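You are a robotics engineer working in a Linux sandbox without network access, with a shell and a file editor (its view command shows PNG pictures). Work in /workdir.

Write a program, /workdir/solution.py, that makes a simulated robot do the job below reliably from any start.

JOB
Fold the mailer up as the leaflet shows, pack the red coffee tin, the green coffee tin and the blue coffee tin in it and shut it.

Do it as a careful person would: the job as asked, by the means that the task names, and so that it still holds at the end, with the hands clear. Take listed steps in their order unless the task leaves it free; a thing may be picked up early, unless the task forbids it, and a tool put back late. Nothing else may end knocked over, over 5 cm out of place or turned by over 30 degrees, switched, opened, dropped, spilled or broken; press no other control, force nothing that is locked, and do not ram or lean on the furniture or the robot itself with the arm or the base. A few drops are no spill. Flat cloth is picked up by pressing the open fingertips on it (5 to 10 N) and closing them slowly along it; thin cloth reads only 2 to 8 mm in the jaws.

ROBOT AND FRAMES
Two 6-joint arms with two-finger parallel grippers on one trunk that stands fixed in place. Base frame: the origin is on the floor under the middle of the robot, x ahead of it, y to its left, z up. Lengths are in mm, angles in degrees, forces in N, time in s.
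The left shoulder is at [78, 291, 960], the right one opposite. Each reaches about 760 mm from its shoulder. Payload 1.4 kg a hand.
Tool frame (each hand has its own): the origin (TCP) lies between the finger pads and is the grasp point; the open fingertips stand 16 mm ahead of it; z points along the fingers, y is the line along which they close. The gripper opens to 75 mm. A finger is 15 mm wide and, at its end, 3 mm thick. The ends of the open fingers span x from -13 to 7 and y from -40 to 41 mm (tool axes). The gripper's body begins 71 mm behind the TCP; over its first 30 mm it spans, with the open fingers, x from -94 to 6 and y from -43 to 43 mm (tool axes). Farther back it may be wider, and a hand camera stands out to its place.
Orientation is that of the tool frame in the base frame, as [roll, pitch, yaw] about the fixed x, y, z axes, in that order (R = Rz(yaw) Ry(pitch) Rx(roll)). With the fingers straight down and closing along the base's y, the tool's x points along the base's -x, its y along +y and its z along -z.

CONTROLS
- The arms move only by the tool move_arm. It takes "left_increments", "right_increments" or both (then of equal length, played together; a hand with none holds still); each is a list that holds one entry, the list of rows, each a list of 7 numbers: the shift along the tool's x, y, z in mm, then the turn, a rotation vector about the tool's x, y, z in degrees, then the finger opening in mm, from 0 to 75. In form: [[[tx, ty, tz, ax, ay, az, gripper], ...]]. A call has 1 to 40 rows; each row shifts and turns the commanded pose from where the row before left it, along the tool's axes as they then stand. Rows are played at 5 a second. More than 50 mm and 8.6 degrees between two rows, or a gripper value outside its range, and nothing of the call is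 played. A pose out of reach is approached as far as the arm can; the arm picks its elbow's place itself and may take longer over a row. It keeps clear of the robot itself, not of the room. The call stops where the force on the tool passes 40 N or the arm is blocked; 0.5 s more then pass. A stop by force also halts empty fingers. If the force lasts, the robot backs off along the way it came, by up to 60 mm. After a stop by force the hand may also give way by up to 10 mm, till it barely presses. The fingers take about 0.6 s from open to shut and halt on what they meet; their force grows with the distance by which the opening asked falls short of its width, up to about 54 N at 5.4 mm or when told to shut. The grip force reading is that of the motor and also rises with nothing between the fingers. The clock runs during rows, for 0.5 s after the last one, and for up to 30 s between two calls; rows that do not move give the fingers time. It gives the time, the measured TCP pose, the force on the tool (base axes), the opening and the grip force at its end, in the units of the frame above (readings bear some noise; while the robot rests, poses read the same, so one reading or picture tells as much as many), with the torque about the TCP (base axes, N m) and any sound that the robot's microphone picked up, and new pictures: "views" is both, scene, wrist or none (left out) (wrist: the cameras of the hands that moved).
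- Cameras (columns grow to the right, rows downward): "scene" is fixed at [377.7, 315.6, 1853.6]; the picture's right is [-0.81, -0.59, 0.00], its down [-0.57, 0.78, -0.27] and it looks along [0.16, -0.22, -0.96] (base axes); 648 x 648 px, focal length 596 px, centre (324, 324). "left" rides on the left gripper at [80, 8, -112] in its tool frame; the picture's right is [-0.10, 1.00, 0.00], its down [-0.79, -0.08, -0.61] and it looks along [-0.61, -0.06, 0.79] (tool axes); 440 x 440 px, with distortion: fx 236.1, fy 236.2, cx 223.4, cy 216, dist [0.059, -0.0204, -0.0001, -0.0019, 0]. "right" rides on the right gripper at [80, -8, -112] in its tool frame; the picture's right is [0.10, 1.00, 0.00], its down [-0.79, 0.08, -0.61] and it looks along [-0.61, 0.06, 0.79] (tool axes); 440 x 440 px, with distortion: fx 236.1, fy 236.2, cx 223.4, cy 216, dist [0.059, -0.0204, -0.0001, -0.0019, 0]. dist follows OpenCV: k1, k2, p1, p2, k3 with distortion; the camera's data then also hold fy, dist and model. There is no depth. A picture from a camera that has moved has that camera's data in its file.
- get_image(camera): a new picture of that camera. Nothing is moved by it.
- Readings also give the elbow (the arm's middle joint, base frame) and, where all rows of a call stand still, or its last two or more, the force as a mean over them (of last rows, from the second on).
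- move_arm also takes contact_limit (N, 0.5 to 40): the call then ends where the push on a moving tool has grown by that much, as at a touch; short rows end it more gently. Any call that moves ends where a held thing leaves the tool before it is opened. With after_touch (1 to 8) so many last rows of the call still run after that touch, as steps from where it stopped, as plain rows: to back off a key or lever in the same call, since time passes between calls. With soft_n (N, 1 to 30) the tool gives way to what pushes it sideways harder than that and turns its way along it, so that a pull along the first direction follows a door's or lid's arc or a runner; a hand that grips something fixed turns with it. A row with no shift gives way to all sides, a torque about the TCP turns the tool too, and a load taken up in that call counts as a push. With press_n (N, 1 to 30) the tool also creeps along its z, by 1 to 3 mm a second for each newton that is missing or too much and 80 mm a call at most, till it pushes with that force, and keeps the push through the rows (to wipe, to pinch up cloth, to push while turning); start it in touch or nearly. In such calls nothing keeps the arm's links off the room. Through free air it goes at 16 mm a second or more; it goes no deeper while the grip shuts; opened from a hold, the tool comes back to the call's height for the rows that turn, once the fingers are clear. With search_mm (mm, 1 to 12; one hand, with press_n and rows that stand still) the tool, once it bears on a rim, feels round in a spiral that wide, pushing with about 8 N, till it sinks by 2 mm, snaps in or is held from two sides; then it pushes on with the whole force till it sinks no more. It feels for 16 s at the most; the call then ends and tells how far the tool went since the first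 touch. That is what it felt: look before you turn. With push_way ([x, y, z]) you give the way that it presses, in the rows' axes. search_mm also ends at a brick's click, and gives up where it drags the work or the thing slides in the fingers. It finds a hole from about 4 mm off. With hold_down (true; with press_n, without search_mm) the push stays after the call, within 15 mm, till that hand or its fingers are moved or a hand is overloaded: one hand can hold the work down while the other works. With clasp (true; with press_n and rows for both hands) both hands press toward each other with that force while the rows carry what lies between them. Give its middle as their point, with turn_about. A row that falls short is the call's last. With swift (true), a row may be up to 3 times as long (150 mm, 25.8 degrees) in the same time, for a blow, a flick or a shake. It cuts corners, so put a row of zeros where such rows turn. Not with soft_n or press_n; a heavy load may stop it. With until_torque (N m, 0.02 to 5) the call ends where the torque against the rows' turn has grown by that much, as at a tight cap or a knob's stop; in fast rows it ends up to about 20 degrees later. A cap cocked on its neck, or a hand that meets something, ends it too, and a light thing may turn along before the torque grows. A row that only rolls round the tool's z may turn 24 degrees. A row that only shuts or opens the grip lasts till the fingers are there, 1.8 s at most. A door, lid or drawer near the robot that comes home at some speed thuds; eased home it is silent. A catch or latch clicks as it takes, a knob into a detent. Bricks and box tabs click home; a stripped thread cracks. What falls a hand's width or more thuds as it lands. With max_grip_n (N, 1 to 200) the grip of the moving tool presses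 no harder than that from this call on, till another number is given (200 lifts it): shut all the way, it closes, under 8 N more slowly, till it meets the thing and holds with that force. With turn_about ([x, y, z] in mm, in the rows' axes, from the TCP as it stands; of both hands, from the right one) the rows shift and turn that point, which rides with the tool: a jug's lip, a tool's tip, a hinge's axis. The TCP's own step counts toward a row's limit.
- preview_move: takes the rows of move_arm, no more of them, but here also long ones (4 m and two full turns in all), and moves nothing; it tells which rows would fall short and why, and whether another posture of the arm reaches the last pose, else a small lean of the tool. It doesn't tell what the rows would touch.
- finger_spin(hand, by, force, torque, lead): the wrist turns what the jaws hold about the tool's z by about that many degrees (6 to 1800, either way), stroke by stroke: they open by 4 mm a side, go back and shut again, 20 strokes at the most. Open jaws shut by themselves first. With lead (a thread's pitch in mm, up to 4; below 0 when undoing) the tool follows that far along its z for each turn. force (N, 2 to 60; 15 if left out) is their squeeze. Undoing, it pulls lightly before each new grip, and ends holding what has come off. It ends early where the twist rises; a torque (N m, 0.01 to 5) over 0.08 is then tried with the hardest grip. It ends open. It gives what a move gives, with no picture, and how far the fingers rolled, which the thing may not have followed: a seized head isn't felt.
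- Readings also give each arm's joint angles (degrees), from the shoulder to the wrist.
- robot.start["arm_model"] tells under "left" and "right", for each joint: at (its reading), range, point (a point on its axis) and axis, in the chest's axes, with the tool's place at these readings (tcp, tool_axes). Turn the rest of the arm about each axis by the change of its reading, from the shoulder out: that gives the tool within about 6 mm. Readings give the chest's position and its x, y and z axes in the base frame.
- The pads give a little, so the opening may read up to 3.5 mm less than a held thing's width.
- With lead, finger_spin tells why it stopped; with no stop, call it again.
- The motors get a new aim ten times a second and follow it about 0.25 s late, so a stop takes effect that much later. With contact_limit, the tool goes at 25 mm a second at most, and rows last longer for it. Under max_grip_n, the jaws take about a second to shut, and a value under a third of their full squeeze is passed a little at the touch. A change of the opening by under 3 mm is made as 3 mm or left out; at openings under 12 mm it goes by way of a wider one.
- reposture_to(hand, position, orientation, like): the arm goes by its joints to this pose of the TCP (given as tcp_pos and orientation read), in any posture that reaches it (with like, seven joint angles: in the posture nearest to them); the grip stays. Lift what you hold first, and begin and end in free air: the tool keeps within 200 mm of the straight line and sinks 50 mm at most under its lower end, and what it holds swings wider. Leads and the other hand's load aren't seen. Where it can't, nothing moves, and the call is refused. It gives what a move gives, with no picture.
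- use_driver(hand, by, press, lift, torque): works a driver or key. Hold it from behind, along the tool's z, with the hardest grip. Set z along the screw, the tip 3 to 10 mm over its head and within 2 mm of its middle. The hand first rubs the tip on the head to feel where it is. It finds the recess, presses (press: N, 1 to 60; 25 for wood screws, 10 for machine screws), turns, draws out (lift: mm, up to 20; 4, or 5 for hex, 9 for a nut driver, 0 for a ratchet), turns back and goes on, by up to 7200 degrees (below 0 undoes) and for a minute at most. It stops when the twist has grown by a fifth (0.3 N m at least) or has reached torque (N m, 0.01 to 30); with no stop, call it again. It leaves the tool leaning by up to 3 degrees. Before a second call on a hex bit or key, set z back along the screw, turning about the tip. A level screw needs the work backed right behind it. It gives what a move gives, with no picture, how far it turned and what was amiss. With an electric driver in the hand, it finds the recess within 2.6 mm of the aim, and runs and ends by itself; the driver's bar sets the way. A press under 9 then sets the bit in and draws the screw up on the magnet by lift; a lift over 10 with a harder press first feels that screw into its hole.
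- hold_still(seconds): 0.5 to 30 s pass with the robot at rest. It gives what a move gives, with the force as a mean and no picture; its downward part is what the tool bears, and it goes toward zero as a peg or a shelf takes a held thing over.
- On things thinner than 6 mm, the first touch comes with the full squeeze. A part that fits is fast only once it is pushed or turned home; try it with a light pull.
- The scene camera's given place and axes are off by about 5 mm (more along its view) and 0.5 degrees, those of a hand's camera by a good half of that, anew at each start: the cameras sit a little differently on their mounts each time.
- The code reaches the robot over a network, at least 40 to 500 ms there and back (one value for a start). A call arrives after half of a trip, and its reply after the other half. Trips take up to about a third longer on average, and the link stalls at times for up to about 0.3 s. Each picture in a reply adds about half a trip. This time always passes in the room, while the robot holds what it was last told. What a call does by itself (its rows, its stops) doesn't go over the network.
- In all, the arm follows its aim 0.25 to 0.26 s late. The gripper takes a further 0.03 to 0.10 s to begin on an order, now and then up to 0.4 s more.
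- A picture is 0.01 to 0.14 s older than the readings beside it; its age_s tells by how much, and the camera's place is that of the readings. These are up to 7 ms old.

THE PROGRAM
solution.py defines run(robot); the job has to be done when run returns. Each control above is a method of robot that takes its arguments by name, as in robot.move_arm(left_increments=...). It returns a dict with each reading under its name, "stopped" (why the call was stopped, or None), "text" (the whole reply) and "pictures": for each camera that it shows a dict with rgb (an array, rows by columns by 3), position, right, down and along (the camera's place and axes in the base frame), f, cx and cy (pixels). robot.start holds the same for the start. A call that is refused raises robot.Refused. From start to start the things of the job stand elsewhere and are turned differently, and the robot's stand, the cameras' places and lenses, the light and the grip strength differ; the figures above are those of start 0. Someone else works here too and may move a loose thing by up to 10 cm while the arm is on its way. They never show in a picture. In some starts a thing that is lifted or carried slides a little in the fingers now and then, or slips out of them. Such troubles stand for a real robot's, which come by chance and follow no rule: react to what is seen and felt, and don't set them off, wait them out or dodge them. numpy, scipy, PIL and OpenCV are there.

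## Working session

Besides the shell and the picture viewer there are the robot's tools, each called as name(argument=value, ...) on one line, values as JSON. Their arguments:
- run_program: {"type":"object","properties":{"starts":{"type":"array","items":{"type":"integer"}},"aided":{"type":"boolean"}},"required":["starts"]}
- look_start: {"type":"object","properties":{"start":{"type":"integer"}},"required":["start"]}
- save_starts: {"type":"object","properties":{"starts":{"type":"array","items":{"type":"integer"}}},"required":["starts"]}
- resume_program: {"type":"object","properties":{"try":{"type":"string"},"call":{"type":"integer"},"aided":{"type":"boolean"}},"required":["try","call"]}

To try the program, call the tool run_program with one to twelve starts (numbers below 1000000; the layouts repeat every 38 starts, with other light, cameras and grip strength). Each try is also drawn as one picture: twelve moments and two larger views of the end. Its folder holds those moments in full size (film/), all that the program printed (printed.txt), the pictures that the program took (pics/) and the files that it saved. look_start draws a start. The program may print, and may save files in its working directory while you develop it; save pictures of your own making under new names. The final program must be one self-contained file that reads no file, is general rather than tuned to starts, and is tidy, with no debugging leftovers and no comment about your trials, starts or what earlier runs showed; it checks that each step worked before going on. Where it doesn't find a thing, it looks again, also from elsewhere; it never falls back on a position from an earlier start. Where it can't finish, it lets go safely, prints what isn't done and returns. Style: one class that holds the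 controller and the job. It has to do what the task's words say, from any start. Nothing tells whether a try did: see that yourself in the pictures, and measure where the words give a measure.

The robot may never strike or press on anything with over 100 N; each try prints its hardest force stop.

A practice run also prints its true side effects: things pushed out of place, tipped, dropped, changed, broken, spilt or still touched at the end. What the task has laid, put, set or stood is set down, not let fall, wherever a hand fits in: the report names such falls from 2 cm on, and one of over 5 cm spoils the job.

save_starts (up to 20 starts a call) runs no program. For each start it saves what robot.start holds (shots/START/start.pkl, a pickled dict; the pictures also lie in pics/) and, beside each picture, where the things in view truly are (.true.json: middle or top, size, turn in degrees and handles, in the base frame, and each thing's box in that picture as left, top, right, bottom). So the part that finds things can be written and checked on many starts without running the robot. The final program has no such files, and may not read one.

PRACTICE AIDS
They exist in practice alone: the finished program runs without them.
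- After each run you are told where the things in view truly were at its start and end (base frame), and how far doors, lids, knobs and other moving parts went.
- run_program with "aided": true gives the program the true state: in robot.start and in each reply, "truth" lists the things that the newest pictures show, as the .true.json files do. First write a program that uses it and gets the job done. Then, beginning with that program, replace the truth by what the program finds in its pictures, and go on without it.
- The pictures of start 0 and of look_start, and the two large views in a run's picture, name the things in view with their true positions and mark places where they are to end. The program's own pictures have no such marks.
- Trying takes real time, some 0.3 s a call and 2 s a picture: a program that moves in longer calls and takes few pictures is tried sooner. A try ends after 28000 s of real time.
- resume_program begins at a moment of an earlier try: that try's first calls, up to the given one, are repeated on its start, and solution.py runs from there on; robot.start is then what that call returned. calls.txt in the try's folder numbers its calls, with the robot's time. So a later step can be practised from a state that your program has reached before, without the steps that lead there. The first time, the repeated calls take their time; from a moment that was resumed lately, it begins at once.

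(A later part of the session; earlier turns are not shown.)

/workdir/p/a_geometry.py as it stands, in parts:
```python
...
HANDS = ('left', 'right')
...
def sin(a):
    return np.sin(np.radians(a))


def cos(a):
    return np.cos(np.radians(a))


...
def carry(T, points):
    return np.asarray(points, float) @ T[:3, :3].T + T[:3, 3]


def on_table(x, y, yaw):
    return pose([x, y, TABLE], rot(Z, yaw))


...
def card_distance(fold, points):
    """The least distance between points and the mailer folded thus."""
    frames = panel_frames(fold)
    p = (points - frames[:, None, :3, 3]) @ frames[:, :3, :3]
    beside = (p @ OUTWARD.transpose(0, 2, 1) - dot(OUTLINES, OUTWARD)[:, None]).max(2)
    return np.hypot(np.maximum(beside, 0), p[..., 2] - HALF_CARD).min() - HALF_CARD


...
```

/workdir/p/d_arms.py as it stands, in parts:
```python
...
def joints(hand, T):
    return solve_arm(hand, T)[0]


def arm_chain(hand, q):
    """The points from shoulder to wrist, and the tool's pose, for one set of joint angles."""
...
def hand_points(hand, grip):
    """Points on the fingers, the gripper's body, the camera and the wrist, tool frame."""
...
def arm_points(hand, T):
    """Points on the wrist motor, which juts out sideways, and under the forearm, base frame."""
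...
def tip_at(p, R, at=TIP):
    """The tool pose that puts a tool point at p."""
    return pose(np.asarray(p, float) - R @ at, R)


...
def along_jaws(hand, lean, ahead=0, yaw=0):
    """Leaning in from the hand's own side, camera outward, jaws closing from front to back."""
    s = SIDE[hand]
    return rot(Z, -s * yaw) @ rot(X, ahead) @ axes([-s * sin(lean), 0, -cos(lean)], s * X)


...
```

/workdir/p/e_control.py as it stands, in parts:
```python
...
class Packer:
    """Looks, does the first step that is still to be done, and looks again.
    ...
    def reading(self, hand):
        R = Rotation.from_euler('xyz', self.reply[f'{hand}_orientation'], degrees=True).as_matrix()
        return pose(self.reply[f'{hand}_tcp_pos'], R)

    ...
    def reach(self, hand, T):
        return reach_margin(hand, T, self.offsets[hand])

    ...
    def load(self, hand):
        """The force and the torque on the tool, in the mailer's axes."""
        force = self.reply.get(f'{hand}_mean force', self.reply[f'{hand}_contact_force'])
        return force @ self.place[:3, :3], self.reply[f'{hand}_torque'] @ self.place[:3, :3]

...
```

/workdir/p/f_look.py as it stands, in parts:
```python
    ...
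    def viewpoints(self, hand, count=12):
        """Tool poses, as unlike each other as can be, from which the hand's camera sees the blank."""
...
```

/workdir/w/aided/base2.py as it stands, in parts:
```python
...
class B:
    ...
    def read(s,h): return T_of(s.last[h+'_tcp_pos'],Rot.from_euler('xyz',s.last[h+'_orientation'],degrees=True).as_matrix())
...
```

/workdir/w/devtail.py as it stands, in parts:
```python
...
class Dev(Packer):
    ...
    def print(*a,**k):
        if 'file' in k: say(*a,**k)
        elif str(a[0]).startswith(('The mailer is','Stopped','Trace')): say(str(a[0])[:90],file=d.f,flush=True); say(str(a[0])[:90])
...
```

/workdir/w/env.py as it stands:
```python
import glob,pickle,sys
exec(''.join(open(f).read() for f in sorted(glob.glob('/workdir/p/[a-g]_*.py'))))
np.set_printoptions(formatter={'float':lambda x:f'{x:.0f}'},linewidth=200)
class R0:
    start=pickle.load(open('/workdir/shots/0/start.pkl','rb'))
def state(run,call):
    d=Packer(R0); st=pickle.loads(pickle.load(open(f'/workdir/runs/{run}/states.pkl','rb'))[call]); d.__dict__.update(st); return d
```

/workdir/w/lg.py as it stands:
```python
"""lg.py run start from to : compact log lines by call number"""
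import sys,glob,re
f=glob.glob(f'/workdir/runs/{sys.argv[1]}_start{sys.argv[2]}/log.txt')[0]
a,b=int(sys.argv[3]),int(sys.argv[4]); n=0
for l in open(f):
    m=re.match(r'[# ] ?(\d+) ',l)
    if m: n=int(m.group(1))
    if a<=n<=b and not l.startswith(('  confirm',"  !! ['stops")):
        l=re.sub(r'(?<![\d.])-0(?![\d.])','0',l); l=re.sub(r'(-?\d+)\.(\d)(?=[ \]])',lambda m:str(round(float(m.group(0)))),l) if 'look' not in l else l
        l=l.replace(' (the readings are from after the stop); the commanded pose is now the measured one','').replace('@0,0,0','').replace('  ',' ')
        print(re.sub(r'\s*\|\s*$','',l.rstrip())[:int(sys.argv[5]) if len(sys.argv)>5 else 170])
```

run_program(starts=[14,13,0,5], aided=true)

```text
start 14: the program ran to its end; ended at 919 s after 302 calls; force stops 1, the hardest at 40 N; side effects: none; picture: runs/051_start14/film.png
truly, at the start (base frame, mm): mailer middle [353.0, 66.0, 741.0], turned -102.0 degrees; coffee tin middle [488.0, -280.0, 768.0], turned 64.0 degrees; mailer inside top [357.0, 65.0, 743.0], turned -102.0 degrees; coffee tin middle [579.0, -307.0, 768.0], turned 73.0 degrees; coffee tin middle [670.0, -334.0, 768.0], turned 82.0 degrees; mailer front wall middle [258.0, 86.0, 741.0], turned to 0.0 degrees (shut 90.0, open 0.0); mailer right front ear middle [231.0, -46.0, 741.0], turned to -0.0 degrees (shut 90.0, open 0.0); mailer right outer wall middle [324.0, -71.0, 741.0], turned to 0.0 degrees (shut 90.0, open 0.0); mailer right wall top middle [317.0, -106.0, 741.0], turned to 0.0 degrees (shut 90.0, open 0.0); mailer right inner wall middle [310.0, -139.0, 741.0], turned to 0.0 degrees (shut 90.0, open 0.0); mailer back wall middle [449.0, 45.0, 741.0], turned to -0.0 degrees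 (shut 90.0, open 0.0); mailer right back ear middle [420.0, -86.0, 741.0], turned to 0.0 degrees (shut 90.0, open 0.0); mailer left front ear middle [286.0, 217.0, 741.0], turned to -0.0 degrees (shut 90.0, open 0.0); mailer left outer wall middle [382.0, 202.0, 741.0], turned to 0.0 degrees (shut 90.0, open 0.0); mailer left wall top middle [389.0, 237.0, 741.0], turned to 0.0 degrees (shut 90.0, open 0.0); mailer left back ear middle [476.0, 177.0, 741.0], turned to 0.0 degrees (shut 90.0, open 0.0)
truly, at the end (base frame, mm): mailer middle [447.0, 14.0, 806.0], turned -84.0 degrees; coffee tin middle [488.0, -280.0, 768.0], turned 64.0 degrees; mailer inside top [449.0, 15.0, 803.0], turned -84.0 degrees; coffee tin middle [579.0, -307.0, 768.0], turned 73.0 degrees; coffee tin middle [670.0, -334.0, 768.0], turned 82.0 degrees; mailer left front ear middle [441.0, 149.0, 889.0], turned to -1.3 degrees (shut 90.0, open 0.0); mailer left inner wall middle [429.0, 222.0, 808.0], turned to 12.7 degrees (shut 90.0, open 0.0); mailer left wall top middle [428.0, 188.0, 806.0], turned to -1.5 degrees (shut 90.0, open 0.0); mailer left outer wall middle [432.0, 154.0, 807.0], turned to -1.6 degrees (shut 90.0, open 0.0); mailer front wall middle [455.0, 15.0, 888.0], turned to 70.4 degrees (shut 90.0, open 0.0); mailer left back ear middle [481.0, 153.0, 742.0], turned to -0.9 degrees (shut 90.0, open 0.0)
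truly, parts that move: mailer front wall turns from 90 (shut) to 0 (open) degrees: 0 at the start, 0 to 118.1 on the way, 70.4 at the end; mailer right front ear turns from 90 (shut) to 0 (open) degrees: -0 at the start, -0 to 4 on the way, 1.1 at the end; mailer right outer wall turns from 90 (shut) to 0 (open) degrees: 0 at the start, 0 to 0.6 on the way, 0.6 at the end; mailer right wall top turns from 90 (shut) to 0 (open) degrees: 0 at the start, -0.7 to 0.3 on the way, 0.2 at the end; mailer right inner wall turns from 90 (shut) to 0 (open) degrees: 0 at the start, 0 to 41.3 on the way, 15.8 at the end; mailer back wall turns from 90 (shut) to 0 (open) degrees: -0 at the start, -0.1 to 159.2 on the way, 82.3 at the end; mailer right back ear turns from 90 (shut) to 0 (open) degrees: 0 at the start, -61.8 to 170.7 on the way, 87.7 at the end; mailer left front ear turns from 90 (shut) to 0 (open) degrees: -0 at the start, -1.3 to 0.8 on the way, -1.3 at the end
Stopped: out of reach. Not done: fold the right front ear, fold the left back ear, fold th

start 13: the program ran to its end; ended at 891 s after 277 calls; force stops 0; side effects: none; picture: runs/051_start13/film.png
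truly, at the start (base frame, mm): mailer middle [360.0, 104.0, 741.0], turned -84.0 degrees; coffee tin middle [503.0, -294.0, 768.0], turned -121.0 degrees; mailer inside top [364.0, 105.0, 743.0], turned -84.0 degrees; coffee tin middle [416.0, -258.0, 768.0], turned -112.0 degrees; coffee tin middle [328.0, -222.0, 768.0], turned -103.0 degrees; mailer front wall middle [263.0, 95.0, 741.0], turned to 0.0 degrees (shut 90.0, open 0.0); sample board middle [416.0, -258.0, 745.0], turned -112.0 degrees; mailer right front ear middle [278.0, -39.0, 741.0], turned to -0.0 degrees (shut 90.0, open 0.0); mailer right inner wall middle [381.0, -104.0, 741.0], turned to 0.0 degrees (shut 90.0, open 0.0); mailer right outer wall middle [374.0, -35.0, 741.0], turned to 0.0 degrees (shut 90.0, open 0.0); mailer right wall top middle [378.0, -70.0, 741.0], turned to 0.0 degrees (shut 90.0, open 0.0); mailer left front ear middle [251.0, 229.0, 741.0], turned to -0.0 degrees (shut 90.0, open 0.0); mailer back wall middle [458.0, 114.0, 741.0], turned to -0.0 degrees (shut 90.0, open 0.0); mailer left outer wall middle [346.0, 244.0, 741.0], turned to 0.0 degrees (shut 90.0, open 0.0); mailer right back ear middle [470.0, -20.0, 741.0], turned to 0.0 degrees (shut 90.0, open 0.0); mailer left wall top middle [343.0, 278.0, 741.0], turned to 0.0 degrees (shut 90.0, open 0.0)
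truly, at the end (base frame, mm): mailer middle [370.0, 112.0, 741.0], turned -85.0 degrees; coffee tin middle [503.0, -294.0, 768.0], turned -121.0 degrees; mailer inside top [374.0, 112.0, 743.0], turned -85.0 degrees; coffee tin middle [416.0, -258.0, 768.0], turned -112.0 degrees; coffee tin middle [328.0, -222.0, 768.0], turned -103.0 degrees; mailer left lid wing middle [418.0, 235.0, 871.0], turned to 20.8 degrees (shut 90.0, open 0.0); mailer left inner wall middle [352.0, 319.0, 750.0], turned to 16.3 degrees (shut 90.0, open 0.0); mailer tuck flap middle [437.0, 118.0, 962.0], turned to 0.1 degrees (shut 90.0, open 0.0); mailer left front ear middle [323.0, 215.0, 773.0], turned to 85.3 degrees (shut 90.0, open 0.0); mailer left wall top middle [355.0, 286.0, 742.0], turned to -0.8 degrees (shut 90.0, open 0.0); mailer left back ear middle [397.0, 221.0, 772.0], turned to 86.3 degrees (shut 90.0, open 0.0); sample board middle [416.0, -258.0, 745.0], turned -112.0 degrees; mailer left outer wall middle [358.0, 251.0, 742.0], turned to 0.4 degrees (shut 90.0, open 0.0); mailer lid middle [437.0, 118.0, 869.0], turned to 0.0 degrees (shut 90.0, open 0.0); mailer front wall middle [303.0, 106.0, 773.0], turned to 87.5 degrees (shut 90.0, open 0.0); mailer back wall middle [437.0, 118.0, 773.0], turned to 89.8 degrees (shut 90.0, open 0.0)
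truly, parts that move: mailer front wall turns from 90 (shut) to 0 (open) degrees: 0 at the start, 0 to 161.5 on the way, 87.5 at the end; mailer right front ear turns from 90 (shut) to 0 (open) degrees: -0 at the start, -78.7 to 166.3 on the way, 85.8 at the end; mailer right inner wall turns from 90 (shut) to 0 (open) degrees: 0 at the start, 0 to 135.9 on the way, 76.3 at the end; mailer right outer wall turns from 90 (shut) to 0 (open) degrees: 0 at the start, 0 to 90.5 on the way, 51.7 at the end; mailer right wall top turns from 90 (shut) to 0 (open) degrees: 0 at the start, -0.9 to 60.5 on the way, 34.1 at the end; mailer left front ear turns from 90 (shut) to 0 (open) degrees: -0 at the start, -78.7 to 166.7 on the way, 85.3 at the end; mailer back wall turns from 90 (shut) to 0 (open) degrees: -0 at the start, -0.3 to 161.3 on the way, 89.8 at the end; mailer left outer wall turns from 90 (shut) to 0 (open) degrees: 0 at the start, -0.1 to 0.4 on the way, 0.4 at the end
Stopped: the mailer was lost from sight. Not done: square the back wall, square the front

start 0: the program ran to its end; ended at 896 s after 295 calls; force stops 0; side effects: none; picture: runs/051_start0/film.png
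truly, at the start (base frame, mm): mailer middle [409.0, 267.0, 741.0], turned -108.0 degrees; coffee tin middle [682.0, -241.0, 768.0], turned -139.0 degrees; mailer inside top [413.0, 266.0, 743.0], turned -108.0 degrees; coffee tin middle [609.0, -180.0, 768.0], turned -130.0 degrees; coffee tin middle [536.0, -119.0, 768.0], turned -121.0 degrees; mailer right front ear middle [275.0, 169.0, 741.0], turned to -0.0 degrees (shut 90.0, open 0.0); mailer right outer wall middle [366.0, 134.0, 741.0], turned to 0.0 degrees (shut 90.0, open 0.0); mailer right wall top middle [355.0, 101.0, 741.0], turned to 0.0 degrees (shut 90.0, open 0.0); mailer right inner wall middle [344.0, 68.0, 741.0], turned to 0.0 degrees (shut 90.0, open 0.0); mailer front wall middle [316.0, 297.0, 741.0], turned to 0.0 degrees (shut 90.0, open 0.0); mailer right back ear middle [459.0, 109.0, 741.0], turned to 0.0 degrees (shut 90.0, open 0.0); mailer back wall middle [502.0, 237.0, 741.0], turned to -0.0 degrees (shut 90.0, open 0.0); mailer right lid wing middle [558.0, 92.0, 741.0], turned to 0.0 degrees (shut 90.0, open 0.0); mailer left front ear middle [358.0, 425.0, 741.0], turned to -0.0 degrees (shut 90.0, open 0.0); mailer left outer wall middle [452.0, 400.0, 741.0], turned to 0.0 degrees (shut 90.0, open 0.0); mailer lid middle [594.0, 207.0, 741.0], turned to 0.0 degrees (shut 90.0, open 0.0)
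truly, at the end (base frame, mm): mailer middle [438.0, 236.0, 741.0], turned -63.0 degrees; coffee tin middle [682.0, -241.0, 768.0], turned -139.0 degrees; mailer inside top [442.0, 237.0, 743.0], turned -63.0 degrees; coffee tin middle [609.0, -180.0, 768.0], turned -130.0 degrees; coffee tin middle [536.0, -119.0, 768.0], turned -121.0 degrees; mailer left lid wing middle [449.0, 375.0, 871.0], turned to 18.9 degrees (shut 90.0, open 0.0); mailer left inner wall middle [343.0, 420.0, 750.0], turned to 16.2 degrees (shut 90.0, open 0.0); mailer left front ear middle [307.0, 319.0, 769.0], turned to 0.0 degrees (shut 90.0, open 0.0); mailer left wall top middle [358.0, 391.0, 742.0], turned to 0.1 degrees (shut 90.0, open 0.0); mailer tuck flap middle [519.0, 278.0, 961.0], turned to 0.1 degrees (shut 90.0, open 0.0); mailer left outer wall middle [374.0, 360.0, 742.0], turned to 0.1 degrees (shut 90.0, open 0.0); mailer left back ear middle [455.0, 391.0, 770.0], turned to -32.4 degrees (shut 90.0, open 0.0); mailer lid middle [510.0, 273.0, 869.0], turned to 0.4 degrees (shut 90.0, open 0.0); mailer front wall middle [368.0, 199.0, 770.0], turned to 67.0 degrees (shut 90.0, open 0.0); mailer back wall middle [501.0, 268.0, 773.0], turned to 83.3 degrees (shut 90.0, open 0.0)
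truly, parts that move: mailer right front ear turns from 90 (shut) to 0 (open) degrees: -0 at the start, -0 to 3.9 on the way, 1.4 at the end; mailer right outer wall turns from 90 (shut) to 0 (open) degrees: 0 at the start, 0 to 0.3 on the way, 0 at the end; mailer right wall top turns from 90 (shut) to 0 (open) degrees: 0 at the start, -0.8 to 0.5 on the way, 0.2 at the end; mailer right inner wall turns from 90 (shut) to 0 (open) degrees: 0 at the start, 0 to 40.9 on the way, 13 at the end; mailer front wall turns from 90 (shut) to 0 (open) degrees: 0 at the start, 0 to 114.5 on the way, 67 at the end; mailer right back ear turns from 90 (shut) to 0 (open) degrees: 0 at the start, -56.4 to 0 on the way, -32 at the end; mailer back wall turns from 90 (shut) to 0 (open) degrees: -0 at the start, -0.1 to 157.6 on the way, 83.3 at the end; mailer right lid wing turns from 90 (shut) to 0 (open) degrees: 0 at the start, 0 to 0 on the way, 0 at the end
Stopped: could not raise the front wall. Not done: raise the front wall, fold the right ba

start 5: the program ran to its end; ended at 46 s after 17 calls; force stops 0; side effects: none; picture: runs/051_start5/film.png
truly, at the start (base frame, mm): mailer middle [427.0, 172.0, 741.0], turned -98.0 degrees; coffee tin middle [607.0, -165.0, 768.0], turned -1.0 degrees; mailer inside top [431.0, 171.0, 743.0], turned -98.0 degrees; coffee tin middle [620.0, -259.0, 768.0], turned 8.0 degrees; coffee tin middle [633.0, -353.0, 768.0], turned 17.0 degrees; mailer right front ear middle [312.0, 52.0, 741.0], turned to -0.0 degrees (shut 90.0, open 0.0); mailer front wall middle [330.0, 185.0, 741.0], turned to 0.0 degrees (shut 90.0, open 0.0); mailer right outer wall middle [408.0, 33.0, 741.0], turned to 0.0 degrees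 (shut 90.0, open 0.0); mailer right wall top middle [403.0, -1.0, 741.0], turned to 0.0 degrees (shut 90.0, open 0.0); mailer right inner wall middle [398.0, -35.0, 741.0], turned to 0.0 degrees (shut 90.0, open 0.0); mailer right back ear middle [504.0, 25.0, 741.0], turned to 0.0 degrees (shut 90.0, open 0.0); mailer back wall middle [524.0, 158.0, 741.0], turned to -0.0 degrees (shut 90.0, open 0.0); mailer left front ear middle [350.0, 319.0, 741.0], turned to -0.0 degrees (shut 90.0, open 0.0); mailer left outer wall middle [446.0, 311.0, 741.0], turned to 0.0 degrees (shut 90.0, open 0.0); mailer left wall top middle [451.0, 345.0, 741.0], turned to 0.0 degrees (shut 90.0, open 0.0); mailer left back ear middle [541.0, 292.0, 741.0], turned to 0.0 degrees (shut 90.0, open 0.0)
truly, at the end (base frame, mm): mailer middle [427.0, 172.0, 741.0], turned -98.0 degrees; coffee tin middle [607.0, -165.0, 768.0], turned -1.0 degrees; mailer inside top [431.0, 171.0, 743.0], turned -98.0 degrees; coffee tin middle [620.0, -259.0, 768.0], turned 8.0 degrees; coffee tin middle [633.0, -353.0, 768.0], turned 17.0 degrees; mailer right front ear middle [312.0, 52.0, 741.0], turned to -0.0 degrees (shut 90.0, open 0.0); mailer front wall middle [330.0, 185.0, 741.0], turned to 0.0 degrees (shut 90.0, open 0.0); mailer right outer wall middle [408.0, 33.0, 741.0], turned to 0.0 degrees (shut 90.0, open 0.0); mailer right wall top middle [403.0, -1.0, 741.0], turned to 0.0 degrees (shut 90.0, open 0.0); mailer right inner wall middle [398.0, -35.0, 741.0], turned to 0.0 degrees (shut 90.0, open 0.0); mailer left front ear middle [350.0, 319.0, 741.0], turned to -0.0 degrees (shut 90.0, open 0.0); mailer right back ear middle [504.0, 25.0, 741.0], turned to 0.0 degrees (shut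 90.0, open 0.0); mailer back wall middle [524.0, 158.0, 741.0], turned to -0.0 degrees (shut 90.0, open 0.0); mailer left outer wall middle [446.0, 311.0, 741.0], turned to 0.0 degrees (shut 90.0, open 0.0); mailer left wall top middle [451.0, 345.0, 741.0], turned to 0.0 degrees (shut 90.0, open 0.0); mailer left inner wall middle [456.0, 379.0, 741.0], turned to 0.0 degrees (shut 90.0, open 0.0)
truly, parts that move: mailer right front ear turns from 90 (shut) to 0 (open) degrees: -0 at the start, -0 to -0 on the way, -0 at the end; mailer front wall turns from 90 (shut) to 0 (open) degrees: 0 at the start, 0 to 0 on the way, 0 at the end; mailer right outer wall turns from 90 (shut) to 0 (open) degrees: 0 at the start, 0 to 0 on the way, 0 at the end; mailer right wall top turns from 90 (shut) to 0 (open) degrees: 0 at the start, 0 to 0 on the way, 0 at the end; mailer right inner wall turns from 90 (shut) to 0 (open) degrees: 0 at the start, 0 to 0 on the way, 0 at the end; mailer right back ear turns from 90 (shut) to 0 (open) degrees: 0 at the start, 0 to 0 on the way, 0 at the end; mailer back wall turns from 90 (shut) to 0 (open) degrees: -0 at the start, -0 to -0 on the way, -0 at the end; mailer left front ear turns from 90 (shut) to 0 (open) degrees: -0 at the start, -0 to -0 on the way, -0 at the end
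Stopped: out of reach. Not done: lift the right inner edge, lift the front edge, lift the
```

```bash
cd /workdir; ls -l --time-style=full-iso runs/051_start*/log.txt; cat runs/051_start5/log.txt | cut -c1-300; for n in 14 0 13; do echo; echo $n; grep -E "^==|!! check|station" runs/051_start$n/log.txt | cut -c1-100 | tr '\n' ';' | sed 's/== //g'; done
```

```text
-rw-r--r-- 1 agent agent 19348 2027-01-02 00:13:17.174099147 +0000 runs/051_start0/log.txt
-rw-r--r-- 1 agent agent 15006 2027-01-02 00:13:21.991362040 +0000 runs/051_start13/log.txt
-rw-r--r-- 1 agent agent 20422 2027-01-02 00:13:35.500121932 +0000 runs/051_start14/log.txt
-rw-r--r-- 1 agent agent   693 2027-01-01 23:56:22.564307399 +0000 runs/051_start5/log.txt
  !! check: out of reach
 15 travel:2 l [49 -121 141] e [0.0 0.0 0.0] F [1.8 3.2 1.4] w75  | @-7,-1,0
  !! ["left hand out of reach, approached as far as the arm can: row 6 (row 6: the arm would meet the robot's body; short by 3.0 mm and 1.0 degrees)"]
  !! check: out of reach
 16 let_go:11 l [49 -121 141] e [0.0 0.0 0.0] F [1.0 3.5 1.8] w75  | @-7,-1,0
  !! ["left hand out of reach, approached as far as the arm can: row 4 (row 4: the arm would meet the robot's body; short by 11.0 mm and 0.0 degrees)"]
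 17 let_go:11 r [654 -109 300] e [-0.1 0.2 -1.0] F [1.5 2.1 2.1] w75  | @-7,-1,0
Stopped: out of reach. Not done: lift the right inner edge, lift the front edge, lift the 
# end 17 cal

14
lift the right inner edge;  station [400 130 -80];lift the front edge;lift the left inner edge;lift the left wing edge;raise the back wall;crease the back wall;raise the front wall;  station [420 110 -90];raise the front wall;raise the front wall;raise the front wall;raise the front wall;raise the front wall;fold the right back ear;  station [430 130 -90];  station [430 130 -90];raise the front wall;  !! check: stopped in row 4 (right hand): the force on the tool passed its limit at 40 N (the readi;fold the right front ear;  station [370 90 -90];  !! check: out of reach;  !! check: out of reach;  !! check: out of reach;  !! check: out of reach;
0
lift the right inner edge;  station [390 210 -75];  station [390 210 -75];lift the front edge;  !! check: the edge slipped from the fingers;lift the front edge;lift the left inner edge;lift the left wing edge;raise the back wall;crease the back wall;raise the front wall;raise the front wall;raise the front wall;raise the front wall;  station [410 230 -80];raise the front wall;raise the front wall;  station [410 230 -80];raise the front wall;raise the front wall;
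13
lift the right inner edge;  station [380 150 -70];lift the front edge;lift the left inner edge;lift the left wing edge;raise the back wall;crease the back wall;raise the front wall;raise the front wall;fold the right back ear;  station [400 130 -85];fold the right front ear;fold the left back ear;fold the left front ear;square the back wall;  station [360 110 -85];square the front wall;lock the right side;
```

```bash
cd /workdir; grep -E "raise_front|raise the front|look" runs/051_start0/log.txt | tail -42 | head -28| cut -c1-170
```

```text
 220 raise_front:13 r [73 -106 15] e [-1.8 21 11] F [-0.1 -1.2 -0.5] w0  | @1,0,-1
 221 raise_front:14 r [69 -89 43] e [-6.3 30 17] F [-0.7 0.5 -2.4] w0  | @1,0,-1
 222 raise_front:15 r [73 -51 42] e [-2.3 -17 2.5] F [1.0 -11 8.5] w0  | @0,0,0 FW=113
 223 raise_front:18 r [76 -48 29] e [0.6 -21 -2.9] F [1.3 -12 9.9] w0  | @-1,5,3
 224 raise_front:18 r [84 -52 11] e [9.3 -30 -14] F [-0.3 -13 9.8] w0  | @-2,6,5
 225 raise_front:18 r [94 -52 -0.4] e [19 -33 -19] F [-2.3 -6.5 16] w0  | @-3,8,6 FW=103 RFE=4
 226 raise_front:19 r [75 -98 115] e [0.2 3.7 -0.2] F [-0.3 0.3 -1.7] w0  | @-4,10,8 FW=67 RFE=1
# 230 look t=691 [423 226 -68] moved [-0.0 11 8.1] agree 0.61/227 | @1,-0,0 WRONG RBE:-4/-32 cpu 3
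== raise the front wall
 236 raise_front:12 r [76 -136 5.8] e [0.5 2.8 1.8] F [1.1 -0.0 1.0] w0  | @1,0,0
 237 raise_front:13 r [73 -103 16] e [-2.3 23 12] F [1.0 -1.2 0.1] w0  | @1,0,0
 238 raise_front:14 r [70 -85 44] e [-5.1 33 18] F [-0.6 -0.3 -1.7] w0  | @1,0,0 FW=70
 239 raise_front:15 r [73 -54 41] e [-2.3 -19 0.8] F [0.3 -10 8.2] w0  | @1,0,0 FW=112
 240 raise_front:18 r [76 -51 28] e [0.9 -23 -4.5] F [1.5 -14 8.9] w0  | @-1,4,3
 241 raise_front:18 r [86 -51 8.6] e [11 -28 -16] F [-0.8 -8.6 7.0] w0  | @-2,9,6 FW=102
 242 raise_front:18 r [90 -52 -0.8] e [15 -33 -19] F [-2.5 -6.6 17] w0  | @-2,9,6
 243 raise_front:19 r [76 -99 113] e [0.6 2.7 -1.3] F [-0.4 -0.2 -0.8] w0  | @-3,11,7 FW=67
# 247 look t=744 [434 230 -61] moved [0.1 12 7.4] agree 0.70/261 | @-0,-0,-0 WRONG LBE:-3/-32 BW:93/84 RBE:-16/-32 cpu 3
== raise the front wall
# 259 look t=781 [415 227 -78] moved [3.5 4.7 2.5] agree 0.70/231 | @0,-0,-0 WRONG LBE:-2/-32 BW:93/84 RBE:-19/-32 cpu 2
 265 raise_front:12 r [75 -136 5.5] e [-0.1 2.7 1.5] F [1.7 -2.0 1.1] w0  | @0,1,-0
 266 raise_front:13 r [72 -106 15] e [-3.0 21 11] F [1.0 -1.0 0.1] w0  | @0,1,-0
 267 raise_front:14 r [68 -88 42] e [-6.7 30 17] F [-0.7 0.2 -1.8] w0  | @0,1,-0
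 268 raise_front:15 r [71 -51 43] e [-4.1 -17 3.0] F [1.6 -11 8.1] w0  | @0,1,-0 FW=113
 269 raise_front:18 r [75 -47 28] e [0.3 -20 -4.7] F [1.1 -12 8.0] w0  | @-2,5,4 BW=84
 270 raise_front:18 r [84 -51 10] e [9.2 -28 -15] F [-0.7 -11 11] w0  | @-2,7,6
 271 raise_front:18 r [93 -50 -0.9] e [18 -30 -20] F [-2.9 -6.8 17] w0  | @-3,10,7 FW=102 RFE=3
 272 raise_front:19 r [75 -98 115] e [-0.5 3.3 -0.1] F [-1.6 0.9 -1.1] w0  | @-3,11,8 FW=67 RFE=1
```

```bash
cd /workdir; cat > w/t1.py <<'E'
exec(open('/workdir/w/env.py').read())
import itertools
from scipy.spatial.distance import cdist
d=Packer(R0); d.fold.update(back=88,lid=2); d.fold['left wing']=26; d.fold['left back ear']=d.fold['right back ear']=-32
def arc(angle,radius,out=75): return tip_at([out, -66.5 - radius * cos(angle), 1.5 + radius * sin(angle)], along_jaws('right', 25, np.interp(angle, [60, 120], [22, 10])))
RP=np.concatenate([carry(arc(a,50),hand_points('right',0)) for a in (90,130,160)])
res=[]
for x,y,lean,ahead,yaw in itertools.product((-10,-30),(12,22,32),(20,30,40,50),(5,10,15,20),(-15,0,15)):
    T=tip_at([x,y,3],along_jaws('left',lean,ahead,yaw)); P=hand_points('left',0); P=carry(T,P[P[:,2]<-5]); r=[]
    front=min(card_distance({**d.fold,'front':f,'back':0,'lid':0},P+[0,0,0]) if 0 else np.min([99]+[card_distance({'front':f},P[P[:,2]>14])]) for f in (100,115,130,145,160))
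    lid=99
    for place in ((408,190,-77),(420,120,-90),(380,20,-105)):
        d.place=on_table(*place); Q=np.r_[P,carry(inv(d.place),arm_points('left',d.place@T))]; Q=Q[Q[:,2]>30]
        lid=min(lid,card_distance(d.fold,Q))
    sep=cdist(P,RP).min(); reach=min(d.reach('left',on_table(*p)@T) for p in ((408,190,-77),(420,120,-90),(380,20,-105)))
    res.append((min(front*1.5,lid,sep-10),x,y,lean,ahead,yaw,front,lid,sep,reach))
for r in sorted(res)[::-1][:12]: print(np.array(r))
print([np.array(r) for r in res if r[1:6]==(-10,12,40,10,0)])
E
python3 w/t1.py; python3 w/lg.py 051 13 255 280 220
```

```text
[4 -30 32 50 20 0 4 4 40 112]
[4 -10 32 50 10 15 3 4 14 109]
[4 -30 22 30 20 -15 6 9 14 82]
[3 -30 32 40 15 15 2 19 13 106]
[3 -30 22 40 10 15 2 13 14 111]
[3 -30 22 40 20 0 2 13 20 103]
[2 -30 32 40 10 15 4 5 12 119]
[2 -30 12 50 15 -15 5 2 46 40]
[2 -30 12 40 10 -15 7 2 28 65]
[2 -10 12 50 10 -15 5 2 27 55]
[2 -30 22 40 20 -15 2 2 30 63]
[2 -30 32 50 10 0 6 2 48 113]
[array([-2, -10, 12, 40, 10, 0, -1, 2, 8, 128])]
 255 roll_side:33 r [213 -22 55] e [0 0 -2] F [0 2 -2] w0 | @0,2,0 RIW=32 ROW=12 RWT=9
 256 roll_side:34 r [114 -22 109] e [2 0 -3] F [1 -2 0] w0 | @0,2,0 BW=90 RBE=89 RFE=88 RIW=30 ROW=74
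 258 go:35 r [97 -18 29] e [-1 4 3] F [0 2 4] w23 | @1,3,0 RFE=90 RIW=136 ROW=90 RWT=22
 258 roll_side:36 r [97 -18 29] e [-1 4 3] F [0 2 4] w23 | @1,3,0
 259 roll_side:38 r [103 -18 28] e [-2 3 -1] F [0 1 -3] w12 | @1,3,0 RIW=128 RWT=46
 260 roll_side:41 r [111 -23 28] e [6 -1 -1] F [4 -1 0] w8 | @8,1,-1 RIW=122 RWT=58
 261 roll_side:44 r [111 -22 28] e [6 -1 -2] F [3 0 1] w9 | @8,1,-1
 262 roll_side:46 r [110 -23 24] e [5 -2 -5] F [1 2 16] w9 | @8,1,-1 RIW=119 RWT=60
 263 roll_side:46 r [110 -23 22] e [5 -2 -8] F [0 2 16] w9 | @8,1,-1
 264 roll_side:50 r [111 -23 23] e [6 -1 -2] F [0 3 0] w9 | @8,1,-1
 265 roll_side:54 r [135 -66 124] e [0 0 -1] F [-2 2 0] w34 | @7,1,-1 RFE=86 RIW=76 ROW=52 RWT=34
# 275 look t=866 [363 110 -85] moved [0.0 0.0 -0.0] agree 0.51/215 0.54/197 0.55/210 0.50/200 0.45/185 0.52/198 0.53/200 0.48/191 0.49/205 0.53/197 0.52/198 0.49/192 | @7,1,-1 WRONG LBE:92/86 ROW:45/52 RWT:25/34 RIW:25/7
 276 let_go:11 l [-278 -55 303] e [0 1 0] F [0 3 2] w0 | @7,1,-1
 277 let_go:11 r [479 -126 302] e [-1 0 -1] F [0 2 1] w34 | @7,1,-1
Stopped: the mailer was lost from sight. Not done: square the back wall, square the front
# end 277 lock the right side
```

```bash
cd /workdir; grep -l click runs/0[2-4]*/log.txt runs/0[2-4]*/printed.txt 2>/dev/null | tr '\n' ' '; for f in $(grep -l click runs/0[2-4]*/log.txt runs/0[2-4]*/printed.txt 2>/dev/null| tail -4); do echo "--- $f"; grep -B12 -A3 click $f | cut -c1-150 | head -44; done
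```

```text
runs/029_start14/log.txt runs/032_start14/log.txt runs/036_start14/log.txt runs/037_start14/log.txt runs/040_start14/log.txt runs/041_start14/log.txt runs/045_start14/log.txt --- runs/037_start14/log.txt
149 roll r [91 -8.8 72] e [1.3 0.9 4.2] r [0.5 0.8 0.3] F [3.9 -2.4 4.6] w 64.2  
   truth @0,1,0 RBE=90 RFE=90 RIW=36 ROW=90 RWT=20
150 roll r [86 -7.4 59] e [0.4 2.2 2.8] r [0.6 0.6 -0.1] F [2.4 -1.0 2.2] w 55.5  
   truth @0,1,0 RIW=41 RWT=46
151 roll r [88 -6.6 46] e [-0.1 3.0 2.8] r [0.5 1.2 -0.1] F [2.2 -1.4 3.2] w 45.8  
   truth @0,1,0 RIW=42 RWT=73
152 roll r [90 -6.7 39] e [-0.4 3.0 4.0] r [0.5 1.1 -0.1] F [1.4 -2.2 3.3] w 39.0  
   truth @0,1,0 RIW=40 RWT=89
153 roll r [95 -6.1 33] e [0.3 3.5 3.7] r [0.7 0.4 0.0] F [-1.6 1.4 3.6] w 29.2  
   truth @0,1,0 BW=86 RIW=50 RWT=98
154 roll r [98 -6.5 29] e [-1.4 3.1 4.2] r [0.7 0.6 0.0] F [0.3 1.1 6.2] w 21.5  
   truth @0,1,0 RIW=63 ROW=90
155 click r [99 -6.2 28] e [-5.7 3.4 6.6] r [0.7 1.4 -0.1] F [0.1 0.2 9.4] w 20.5  
   truth @0,1,0 RIW=67 RWT=95
156 off r [100 -38 115] e [0.3 -1.8 -3.0] r [-0.4 -0.5 0.2] F [-0.7 1.5 -1.2] w 30.5  
   truth @0,1,0 RBE=84 RFE=85 RIW=34 ROW=51
--- runs/040_start14/log.txt
161 light r [106 -7.8 31] e [1.1 1.8 1.1] r [0.5 -0.2 -0.2] F [0.5 -0.1 2.6] w 9.0  
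   truth @1,-0,0
# 13.0 9.0 None
162 down10 r [106 -6.8 29] e [1.2 2.8 -0.6] r [0.6 -0.0 -0.2] F [0.1 -0.3 12.5] w 9.0  
   truth @1,-0,0 RIW=108 RWT=72
# 14.3 9.0 None
  !! down18 heard: click, click
163 down18 r [106 -8.8 27] e [0.7 0.8 -2.2] r [0.6 0.1 -0.1] F [0.2 -0.6 18.8] w 9.2  
   truth @1,-0,0 BW=88 FW=88 RIW=100 RWT=80
# 14.7 9.2 None
--- runs/041_start14/log.txt
176 under l [-212 -24 59] e [1.1 -1.8 1.6] r [-0.8 -0.3 0.1] F [-0.9 -2.7 0.7] w 0.0  
   truth @0,1,0 LIW=29 LOW=12 LWT=12
177 raise l [-125 -18.3 104] e [-13.1 3.5 -8.1] r [0.8 3.8 -0.2] F [-5.9 1.2 1.0] w 0.0  
   truth @0,1,0 BW=84 LFE=89 LIW=6 LOW=81 LWT=-1
178 roll l [-87 -16.9 45] e [0.7 4.7 2.5] r [0.9 -0.9 0.3] F [-2.3 -4.0 3.5] w 46.0  
   truth @0,1,0 BW=86 LBE=90 LFE=90 LIW=48 LOW=90
179 roll l [-97 -16.8 28] e [0.6 4.8 2.6] r [0.8 -1.1 0.1] F [-0.1 0.4 2.6] w 24.5  
   truth @0,1,0 LWG=133
180 squeeze l [-99 -16.6 29] e [5.7 5.0 -0.6] r [1.0 -2.3 0.5] F [-0.1 2.5 -6.2] w 20.0  
   truth @0,1,0 LOW=89 LWG=130
181 rock l [-105 -22 31] e [-0.2 -0.1 0.9] r [0.1 -0.6 0.3] F [-0.6 -1.2 0.4] w 9.0  
   truth @-0,-1,1 L=-3 LOW=90 LWG=122
  !! down heard: click, click
183 down l [-107 -22 28] e [-2.0 0.0 -1.4] r [0.4 -0.4 0.5] F [0.8 0.7 17.9] w 9.2  
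   truth @-0,-1,1 FW=89
187 slide l [-11.6 -20 30] e [-0.2 -1.3 2.0] r [0.0 -0.0 0.1] F [-2.1 -1.2 0.5] w 9.0  
--- runs/045_start14/log.txt
180 raise l [-114 -22 110] e [-2.8 -0.2 -1.7] r [0.2 0.2 -0.3] F [-2.0 1.1 -0.7] w 0.0  
   truth @0,1,0 LFE=88 LIW=22 LOW=77
181 roll l [-88 -16.8 46] e [0.0 4.8 3.0] r [0.7 -0.6 -0.2] F [-1.6 -2.5 2.6] w 45.5  
   truth @0,1,0 LBE=90 LFE=90 LIW=47 LOW=90
182 roll l [-98 -17.4 29] e [0.2 4.2 3.4] r [0.6 -0.6 -0.3] F [-0.9 -1.2 4.1] w 24.5  
   truth @0,1,0 LOW=89
183 squeeze l [-100 -17.0 30] e [5.2 4.7 0.4] r [0.5 -2.2 0.1] F [-0.1 1.1 -5.8] w 19.5  
   truth @0,1,0
184 rock l [-103 -19.9 32] e [2.0 1.7 1.9] r [0.3 -1.4 0.1] F [-1.2 -0.8 3.0] w 12.0  
   truth @0,0,0 LOW=90
185 rock l [-106 -19.9 31] e [-0.6 1.7 1.5] r [0.2 -0.3 -0.5] F [-0.9 -3.4 2.2] w 9.0  
   truth @0,0,0
  !! down heard: click, click
187 down l [-105 -19.9 29] e [-0.1 1.8 -0.3] r [0.7 0.1 0.1] F [-0.1 1.6 17.1] w 9.2  
   truth @0,0,0 BW=89 FW=89
191 slide l [-13.4 -16.9 30] e [-2.0 1.9 2.8] r [0.1 0.1 0.2] F [-1.0 -0.7 0.8] w 9.0  
```

```bash
cd /workdir; sed -i 's/itertools.product((-10,-30),(12,22,32),(20,30,40,50),(5,10,15,20),(-15,0,15))/itertools.product((-35,-45,-55),(12,18,24,30),(20,27,34),(10,14,18,22),(-10,0))/' w/t1.py; python3 w/t1.py
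```

```text
[10 -55 24 20 18 -10 7 14 20 103]
[9 -55 30 20 22 -10 6 21 22 102]
[9 -45 24 27 18 -10 7 9 22 97]
[9 -35 30 34 18 0 6 9 19 117]
[8 -55 30 20 18 0 7 13 18 125]
[8 -45 30 27 22 -10 6 14 24 97]
[8 -55 30 27 22 -10 6 9 32 92]
[8 -55 30 20 18 -10 12 8 22 102]
[8 -55 30 27 18 0 5 12 27 118]
[8 -55 18 27 14 0 5 11 24 122]
[8 -45 30 27 18 0 5 12 18 120]
[8 -45 12 27 14 -10 5 9 19 99]
[]
```

```bash
cd /workdir; tail -3 runs/051_start5/calls.txt | cut -c1-250; cat > w/t1.py <<'E'
exec(open('/workdir/w/env.py').read())
d=Packer(R0); d.place=on_table(434,172,-98)
for T in d.viewpoints('left'):
    A=d.place@T; q=joints('left',A); ch,_=arm_chain('left',q)
    print(T[:3,3],q,'wrist',ch[-1],'bend',ch[-2],'cam',carry(A,[85,0,-122]),'back',carry(A,[-94,0,-85]),round(d.reach('left',A)))
E
python3 w/t1.py; grep -h "robot's body\|meet the" runs/*/log.txt runs/*/printed.txt | cut -c1-200 | sort | uniq -c | sort -rn | head; grep -n "out of reach" -A2 runs/051_start14/log.txt | head -12 | cut -c1-250
```

```text
15 42.4 s move_arm
16 44.1 s move_arm
17 46.3 s move_arm
[70 -46 143] [-27 17 107 51 6 -107] wrist [364 143 1051] bend [358 146 1125] cam [349 19 997] back [383 197 975] 33
[-59 -39 101] [2 11 161 -41 -12 -96] wrist [281 308 938] bend [225 306 986] cam [308 175 936] back [345 343 875] 43
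[-148 -41 183] [27 29 99 70 -39 -89] wrist [377 462 1020] bend [396 472 1091] cam [446 353 1066] back [359 438 929] 55
[40 70 113] [-28 59 46 79 32 -75] wrist [495 66 1015] bend [500 63 1089] cam [420 12 915] back [542 136 971] 20
[-52 96 116] [1 63 43 79 -20 -71] wrist [561 307 997] bend [568 307 1070] cam [522 176 1000] back [569 323 903] 16
[-111 -47 99] [16 17 128 12 -34 -20] wrist [363 386 975] bend [336 378 1043] cam [276 298 917] back [442 376 922] 118
[165 -99 112] [-64 55 70 77 45 -16] wrist [252 -101 955] bend [263 -125 1024] cam [198 24 947] back [325 -97 893] 34
[-42 58 135] [-7 48 60 69 -24 43] wrist [528 243 1041] bend [525 244 1115] cam [445 316 960] back [559 174 982] 42
[-52 -97 145] [-15 -18 150 12 -9 67] wrist [258 247 1034] bend [216 258 1093] cam [283 354 953] back [299 175 986] 76
[-3 11 103] [-35 35 101 39 30 72] wrist [379 73 966] bend [374 76 1040] cam [419 202 987] back [397 60 873] 138
[52 -138 146] [-67 0 151 8 46 75] wrist [145 99 969] bend [135 123 1038] cam [234 194 1012] back [186 68 888] 23
[40 -0 95] [-38 21 141 -21 21 108] wrist [289 118 935] bend [252 147 993] cam [393 202 962] back [316 76 854] 31
      1 [0, 1, 0] 840 left hand would fall short: row 22, 23, 24, 25, 26, 27, 28, 29, 30, 31, 32, 33, 34, 35, 36, 37, 38, 39, 40 (row 22: the arm would meet the robot's body; short by 8.0 mm and 0.0 degrees; 
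      1 [0, 1, 0] 800 left hand would fall short: row 19, 20, 21, 22, 23, 24, 25, 26, 27, 28, 29, 30, 31, 32, 33, 34, 35, 36, 37, 38, 39, 40 (row 19: the arm would meet the robot's body; short by 6.0 mm and 0
      1 [0, 1, 0] 760 left hand would fall short: row 19, 20, 21, 22, 23, 24, 25, 26, 27, 28, 29, 30, 31, 32, 33, 34, 35, 36, 37, 38, 39, 40 (row 19: the arm would meet the robot's body; short by 6.0 mm and 0
      1 [-1, 0, 0] 840 left hand would fall short: row 28, 29, 30, 31, 32, 33, 34, 35, 36, 37, 38, 39, 40 (row 28: the arm would meet the robot's body; short by 4.0 mm and 0.0 degrees; no clear posture reache
      1 [-1, 0, 0] 800 left hand would fall short: row 28, 29, 30, 31, 32, 33, 34, 35, 36, 37, 38, 39, 40 (row 28: the arm would meet the robot's body; short by 4.0 mm and 0.0 degrees; no clear posture reache
      1 [-1, 0, 0] 760 left hand would fall short: row 28, 29, 30, 31, 32, 33, 34, 35, 36, 37, 38, 39, 40 (row 28: the arm would meet the robot's body; short by 4.0 mm and 0.0 degrees; no clear posture reache
      1   !! unhold right hand out of reach, approached as far as the arm can: row 5 (row 5: the arm would meet the robot's body; short by 8.0 mm and 0.0 degrees)
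      1   !! sweep right hand out of reach, approached as far as the arm can: row 8 (row 8: the arm would meet the robot's body; short by 4.0 mm and 0.0 degrees)
      1   !! pre right hand out of reach, approached as far as the arm can: row 14 (row 14: the arm would meet the other arm; short by 4.0 mm and 0.0 degrees)
      1   !! pre left hand out of reach, approached as far as the arm can: row 3 (row 3: the arm would meet the other arm; short by 8.0 mm and 5.0 degrees)
243:  !! check: out of reach
244- 297 travel:2 l [34 26 196] e [0.0 0.0 0.0] F [0.3 1.0 0.4] w30  | @268,311,6,tilt75 FW=70 LBE=-1 LIW=13 LOW=-2
245:  !! ["left hand out of reach, approached as far as the arm can: row 16 (row 16: the arm would meet the robot's body; short by 10.0 mm and 4.0 degrees)", 'stops so far: 1, the hardest at 40 N']
246:  !! check: out of reach
247- 298 let_go:11 l [34 26 196] e [0.0 0.0 0.0] F [0.9 0.9 1.0] w30  | @268,311,6,tilt75
248:  !! ["left hand out of reach, approached as far as the arm can: row 4 (row 4: the arm would meet the robot's body; short by 8.0 mm and 5.0 degrees)", 'stops so far: 1, the hardest at 40 N']
249- 299 let_go:11 r [808 23 299] e [1.6 0.6 -0.6] F [2.6 -0.1 1.8] w0  | @268,311,6,tilt75
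250:  !! check: out of reach
251- 300 travel:2 l [34 26 196] e [0.0 0.0 0.0] F [0.6 1.4 0.8] w30  | @268,311,6,tilt75
252- 300 travel:2 r [805 44 292] e [0.0 0.0 0.0] F [-2.0 -0.6 -2.2] w0  | @268,311,6,tilt75
253:  !! ["left hand out of reach, approached as far as the arm can: row 1 (row 1: the arm would meet the robot's body; short by 3.0 mm and 2.0 degrees)", 'stops so far: 1, the hardest at 40 N']
254-# 300 look t=915 [137 284 -91] moved [0.0 0.0 0.0] agree  | @268,311,6,tilt75 WRONG LFE:-38/-1 LBE:-33/-1 RFE:-38/1 RBE:94/88 FW:90/70 cpu 0
```

```bash
cd /workdir; python3 -c "
from PIL import Image
a=Image.open('runs/051_start5/film.png'); print(a.size)
import glob; print(sorted(glob.glob('runs/051_start5/film/*')))
"; grep "look" runs/051_start13/log.txt | tail -4 | cut -c1-160
```

```text
(1280, 1000)
['runs/051_start5/film/00_0s.png', 'runs/051_start5/film/01_5s.png', 'runs/051_start5/film/02_6s.png', 'runs/051_start5/film/03_6s.png', 'runs/051_start5/film/04_12s.png', 'runs/051_start5/film/05_17s.png', 'runs/051_start5/film/06_24s.png', 'runs/051_start5/film/07_31s.png', 'runs/051_start5/film/08_37s.png', 'runs/051_start5/film/09_37s.png', 'runs/051_start5/film/10_44s.png', 'runs/051_start5/film/11_46s.png']
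# 225 look t=687 [361 111 -85] moved [-0.7 1.0 0.5] agree 0.62/231 | @-0,1,-0 WRONG LFE:97/85 LBE:99/86 RFE:77/86 cpu 2
# 237 look t=727 [362 111 -85] moved [0.0 1.4 -0.0] agree 0.55/207 0.56/201 | @-0,1,-0 WRONG LFE:91/85 LBE:93/86 cpu 7
# 247 look t=765 [363 110 -85] moved [1.1 0.8 -0.0] agree 0.57/208 | @-0,1,-0 WRONG LBE:92/86 cpu 2
# 275 look t=866 [363 110 -85] moved [0.0 0.0 -0.0] agree 0.51/215 0.54/197 0.55/210 0.50/200 0.45/185 0.52/198 0.53/200 0.48/191 0.49/205 0.53/197 0.52/198 0.4
```

```bash
cd /workdir; python3 w/lg.py 051 14 238 297 170 | grep -v "pin:5"; cat > w/t1.py <<'E'
exec(open('/workdir/w/env.py').read())
for n in (0,1,2):
  R0.start=pickle.load(open(f'/workdir/shots/{n}/start.pkl','rb')); d=Packer(R0)
  for h in HANDS: print(np.round(joints(h,d.reading(h)),1).tolist(),R0.start[h+'_joint angles'])
E
python3 w/t1.py
```

```text
 238 raise_front:19 r [75 -103 111] e [0 -1 -4] F [0 -2 -1] w0 | @-5,10,8 FW=66
# 243 look t=736 [473 130 -47] moved [0.6 11 7.8] agree 0.59/243 | @0,1,0 WRONG RBE:-7/-33 FW:93/66 cpu 3
== fold the right back ear
 station [430 130 -90]
 246 slide:14 l [45 -66 46] e [0 0 1] F [-3 0 0] w30 | @0,1,0 FW=64
 247 slide:15 l [45 -65 45] e [0 1 0] F [0 0 0] w0 | @0,1,0
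 248 slide:16 l [-39 -111 46] e [3 0 1] F [-1 0 0] w0 | @-17,-20,-9 FW=55
 249 slide:18 l [-43 -112 104] e [-2 -1 -1] F [2 1 -1] w30 | @-21,-27,-11 BW=85 FW=53
# 253 look t=769 [438 126 -58] moved [3.7 7.6 32] agree 0.17/-2 0.68/240 | @0,1,1 WRONG RBE:-12/-33 cpu 7
 station [430 130 -90]
 256 drag:20 l [-144 -46 16] e [1 -1 2] F [0 0 1] w0 | @0,1,1
 256 drag:20 r [150 0 13] e [5 0 -1] F [0 -5 1] w0 | @0,1,1
 257 drag:21 l [-145 -46 3] e [0 -2 0] F [1 -2 8] w0 | @0,1,1
 257 drag:21 r [146 -1 3] e [1 -1 0] F [1 1 15] w0 | @0,1,1
 258 drag:24 l [-147 -26 3] e [5 0 0] F [1 -2 5] w0 | @0,1,-4
 258 drag:24 r [144 -14 4] e [2 7 1] F [1 6 10] w0 | @0,1,-4
 259 drag:24 l [-153 -17 2] e [3 -11 -1] F [2 -6 14] w0 | @-3,-4,-9
 259 drag:24 r [137 -36 3] e [1 6 0] F [2 6 12] w0 | @-3,-4,-9
 260 drag:24 l [-152 28 3] e [4 14 0] F [0 1 0] w0 | @-7,-7,-15
 260 drag:24 r [129 -60 2] e [1 1 -1] F [2 7 14] w0 | @-7,-7,-15
 261 drag:24 l [-155 29 2] e [-1 -4 -1] F [3 -3 16] w0 | @-11,-15,-19
 261 drag:24 r [120 -78 2] e [3 2 0] F [2 5 12] w0 | @-11,-15,-19
 262 drag:24 l [-156 30 2] e [-1 -3 -1] F [4 -1 15] w0 | @-12,-17,-19
 262 drag:24 r [118 -81 2] e [1 -1 -1] F [3 4 13] w0 | @-12,-17,-19
 263 drag:32 l [-156 29 15] e [0 -1 0] F [-1 -1 0] w0 | @-12,-17,-19
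 263 drag:32 r [121 -84 11] e [3 -3 -4] F [0 2 -1] w0 | @-12,-17,-19
 264 drag:33 l [-156 28 92] e [0 -2 -1] F [0 1 -2] w0 | @-12,-17,-19
 264 drag:33 r [121 -85 90] e [3 -4 -3] F [0 0 -2] w0 | @-12,-17,-19
# 266 look t=809 [416 128 -78] moved [1.8 -14 12] agree 0.64/236 | @0,1,0 WRONG RBE:-14/-33 cpu 2
 271 pin:6 l [-42 2 3] e [-2 -3 0] F [1 1 16] w0 | @0,1,0
 272 fold_ear:16 r [144 120 22] e [4 0 -2] F [-1 3 -2] w0 | @0,1,0
 273 fold_ear:17 r [67 55 22] e [3 -2 -2] F [1 -2 -1] w0 | @0,1,0 RBE=171
 274 fold_ear:18 r [179 20 91] e [3 -1 -2] F [0 2 -1] w0 | @0,1,0 RBE=88
# 278 look t=845 [416 128 -78] moved [0.1 0.1 -0.0] agree 0.66/244 | @0,1,0 cpu 3
== raise the front wall
 283 pin:6 l [-12 14 4] e [0 -1 1] F [2 3 20] w0 | @-1,1,0
 284 raise_front:12 r [77 -140 4] e [2 -2 0] F [3 -5 9] w0 | @-1,1,0
 285 raise_front:13 r [80 -141 2] e [5 -14 -2] F [5 -17 24] w0 | @-1,1,0
 286 raise_front:14 r [70 -91 40] e [-5 27 14] F [0 0 -1] w0 | @-1,1,0 FW=63
 287 raise_front:15 r [74 -50 49] e [-1 -16 9] F [6 -13 29] w0 | @-1,1,0 FW=112
 !! check: stopped in row 4 (right hand): the force on the tool passed its limit at 40 N
 288 raise_front:18 r [71 -44 50] e [0 0 0] F [1 -2 9] w0 | @-1,0,1 FW=116
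 289 let_go:11 l [-48 0 85] e [-5 -3 -6] F [2 1 -1] w0 | @-2,-2,2 FW=118
 290 let_go:11 r [95 -51 134] e [1 -4 -10] F [-2 1 -2] w0 | @24,-20,-2,tilt36 FW=81 LBE=-8
# 296 look t=896 [137 284 -91] moved [-210 -242 -13] agree 0.25/24 0.88/68 | @268,311,6,tilt75 WRONG LFE:-38/1 LBE:-33/-8 RFE:-38/1 RBE:94/88 FW:90/81 cpu 11
== fold the right front ear
 station [370 90 -90]
 !! check: out of reach
 297 travel:2 l [34 26 196] e [0 0 0] F [0 1 0] w30 | @268,311,6,tilt75 FW=70 LBE=-1 LIW=13 LOW=-2
 !! ["left hand out of reach, approached as far as the arm can: row 16 (row 16: the arm would meet the robot's body; short by 10 mm and 4 degrees)", 'stops so far: 1, the
 !! check: out of reach
[-27.9, 10.8, 85.6, 83.6, 0.0, -27.8] [27.9, 10.8, 0.0, 85.5, 83.6, 90.1, 27.8]
[-31.2, 25.4, 79.7, 74.7, -0.6, -31.0] [-31.2, 25.4, 0.0, 79.7, 74.7, 90.6, -31.1]
[-27.1, 9.0, 91.6, 79.3, -0.2, -27.0] [27.1, 9.0, 0.0, 91.6, 79.3, 89.8, 27.0]
[-25.6, 5.1, 98.9, 75.8, -0.5, -25.5] [-25.7, 5.0, 0.0, 99.0, 75.8, 90.4, -25.5]
[-21.6, 21.5, 85.0, 73.4, -0.2, -21.5] [21.6, 21.5, 0.0, 85.1, 73.4, 89.8, 21.4]
[-32.8, 24.9, 80.1, 74.6, -0.4, -32.6] [-32.8, 25.0, 0.0, 80.0, 74.7, 90.4, -32.6]
```

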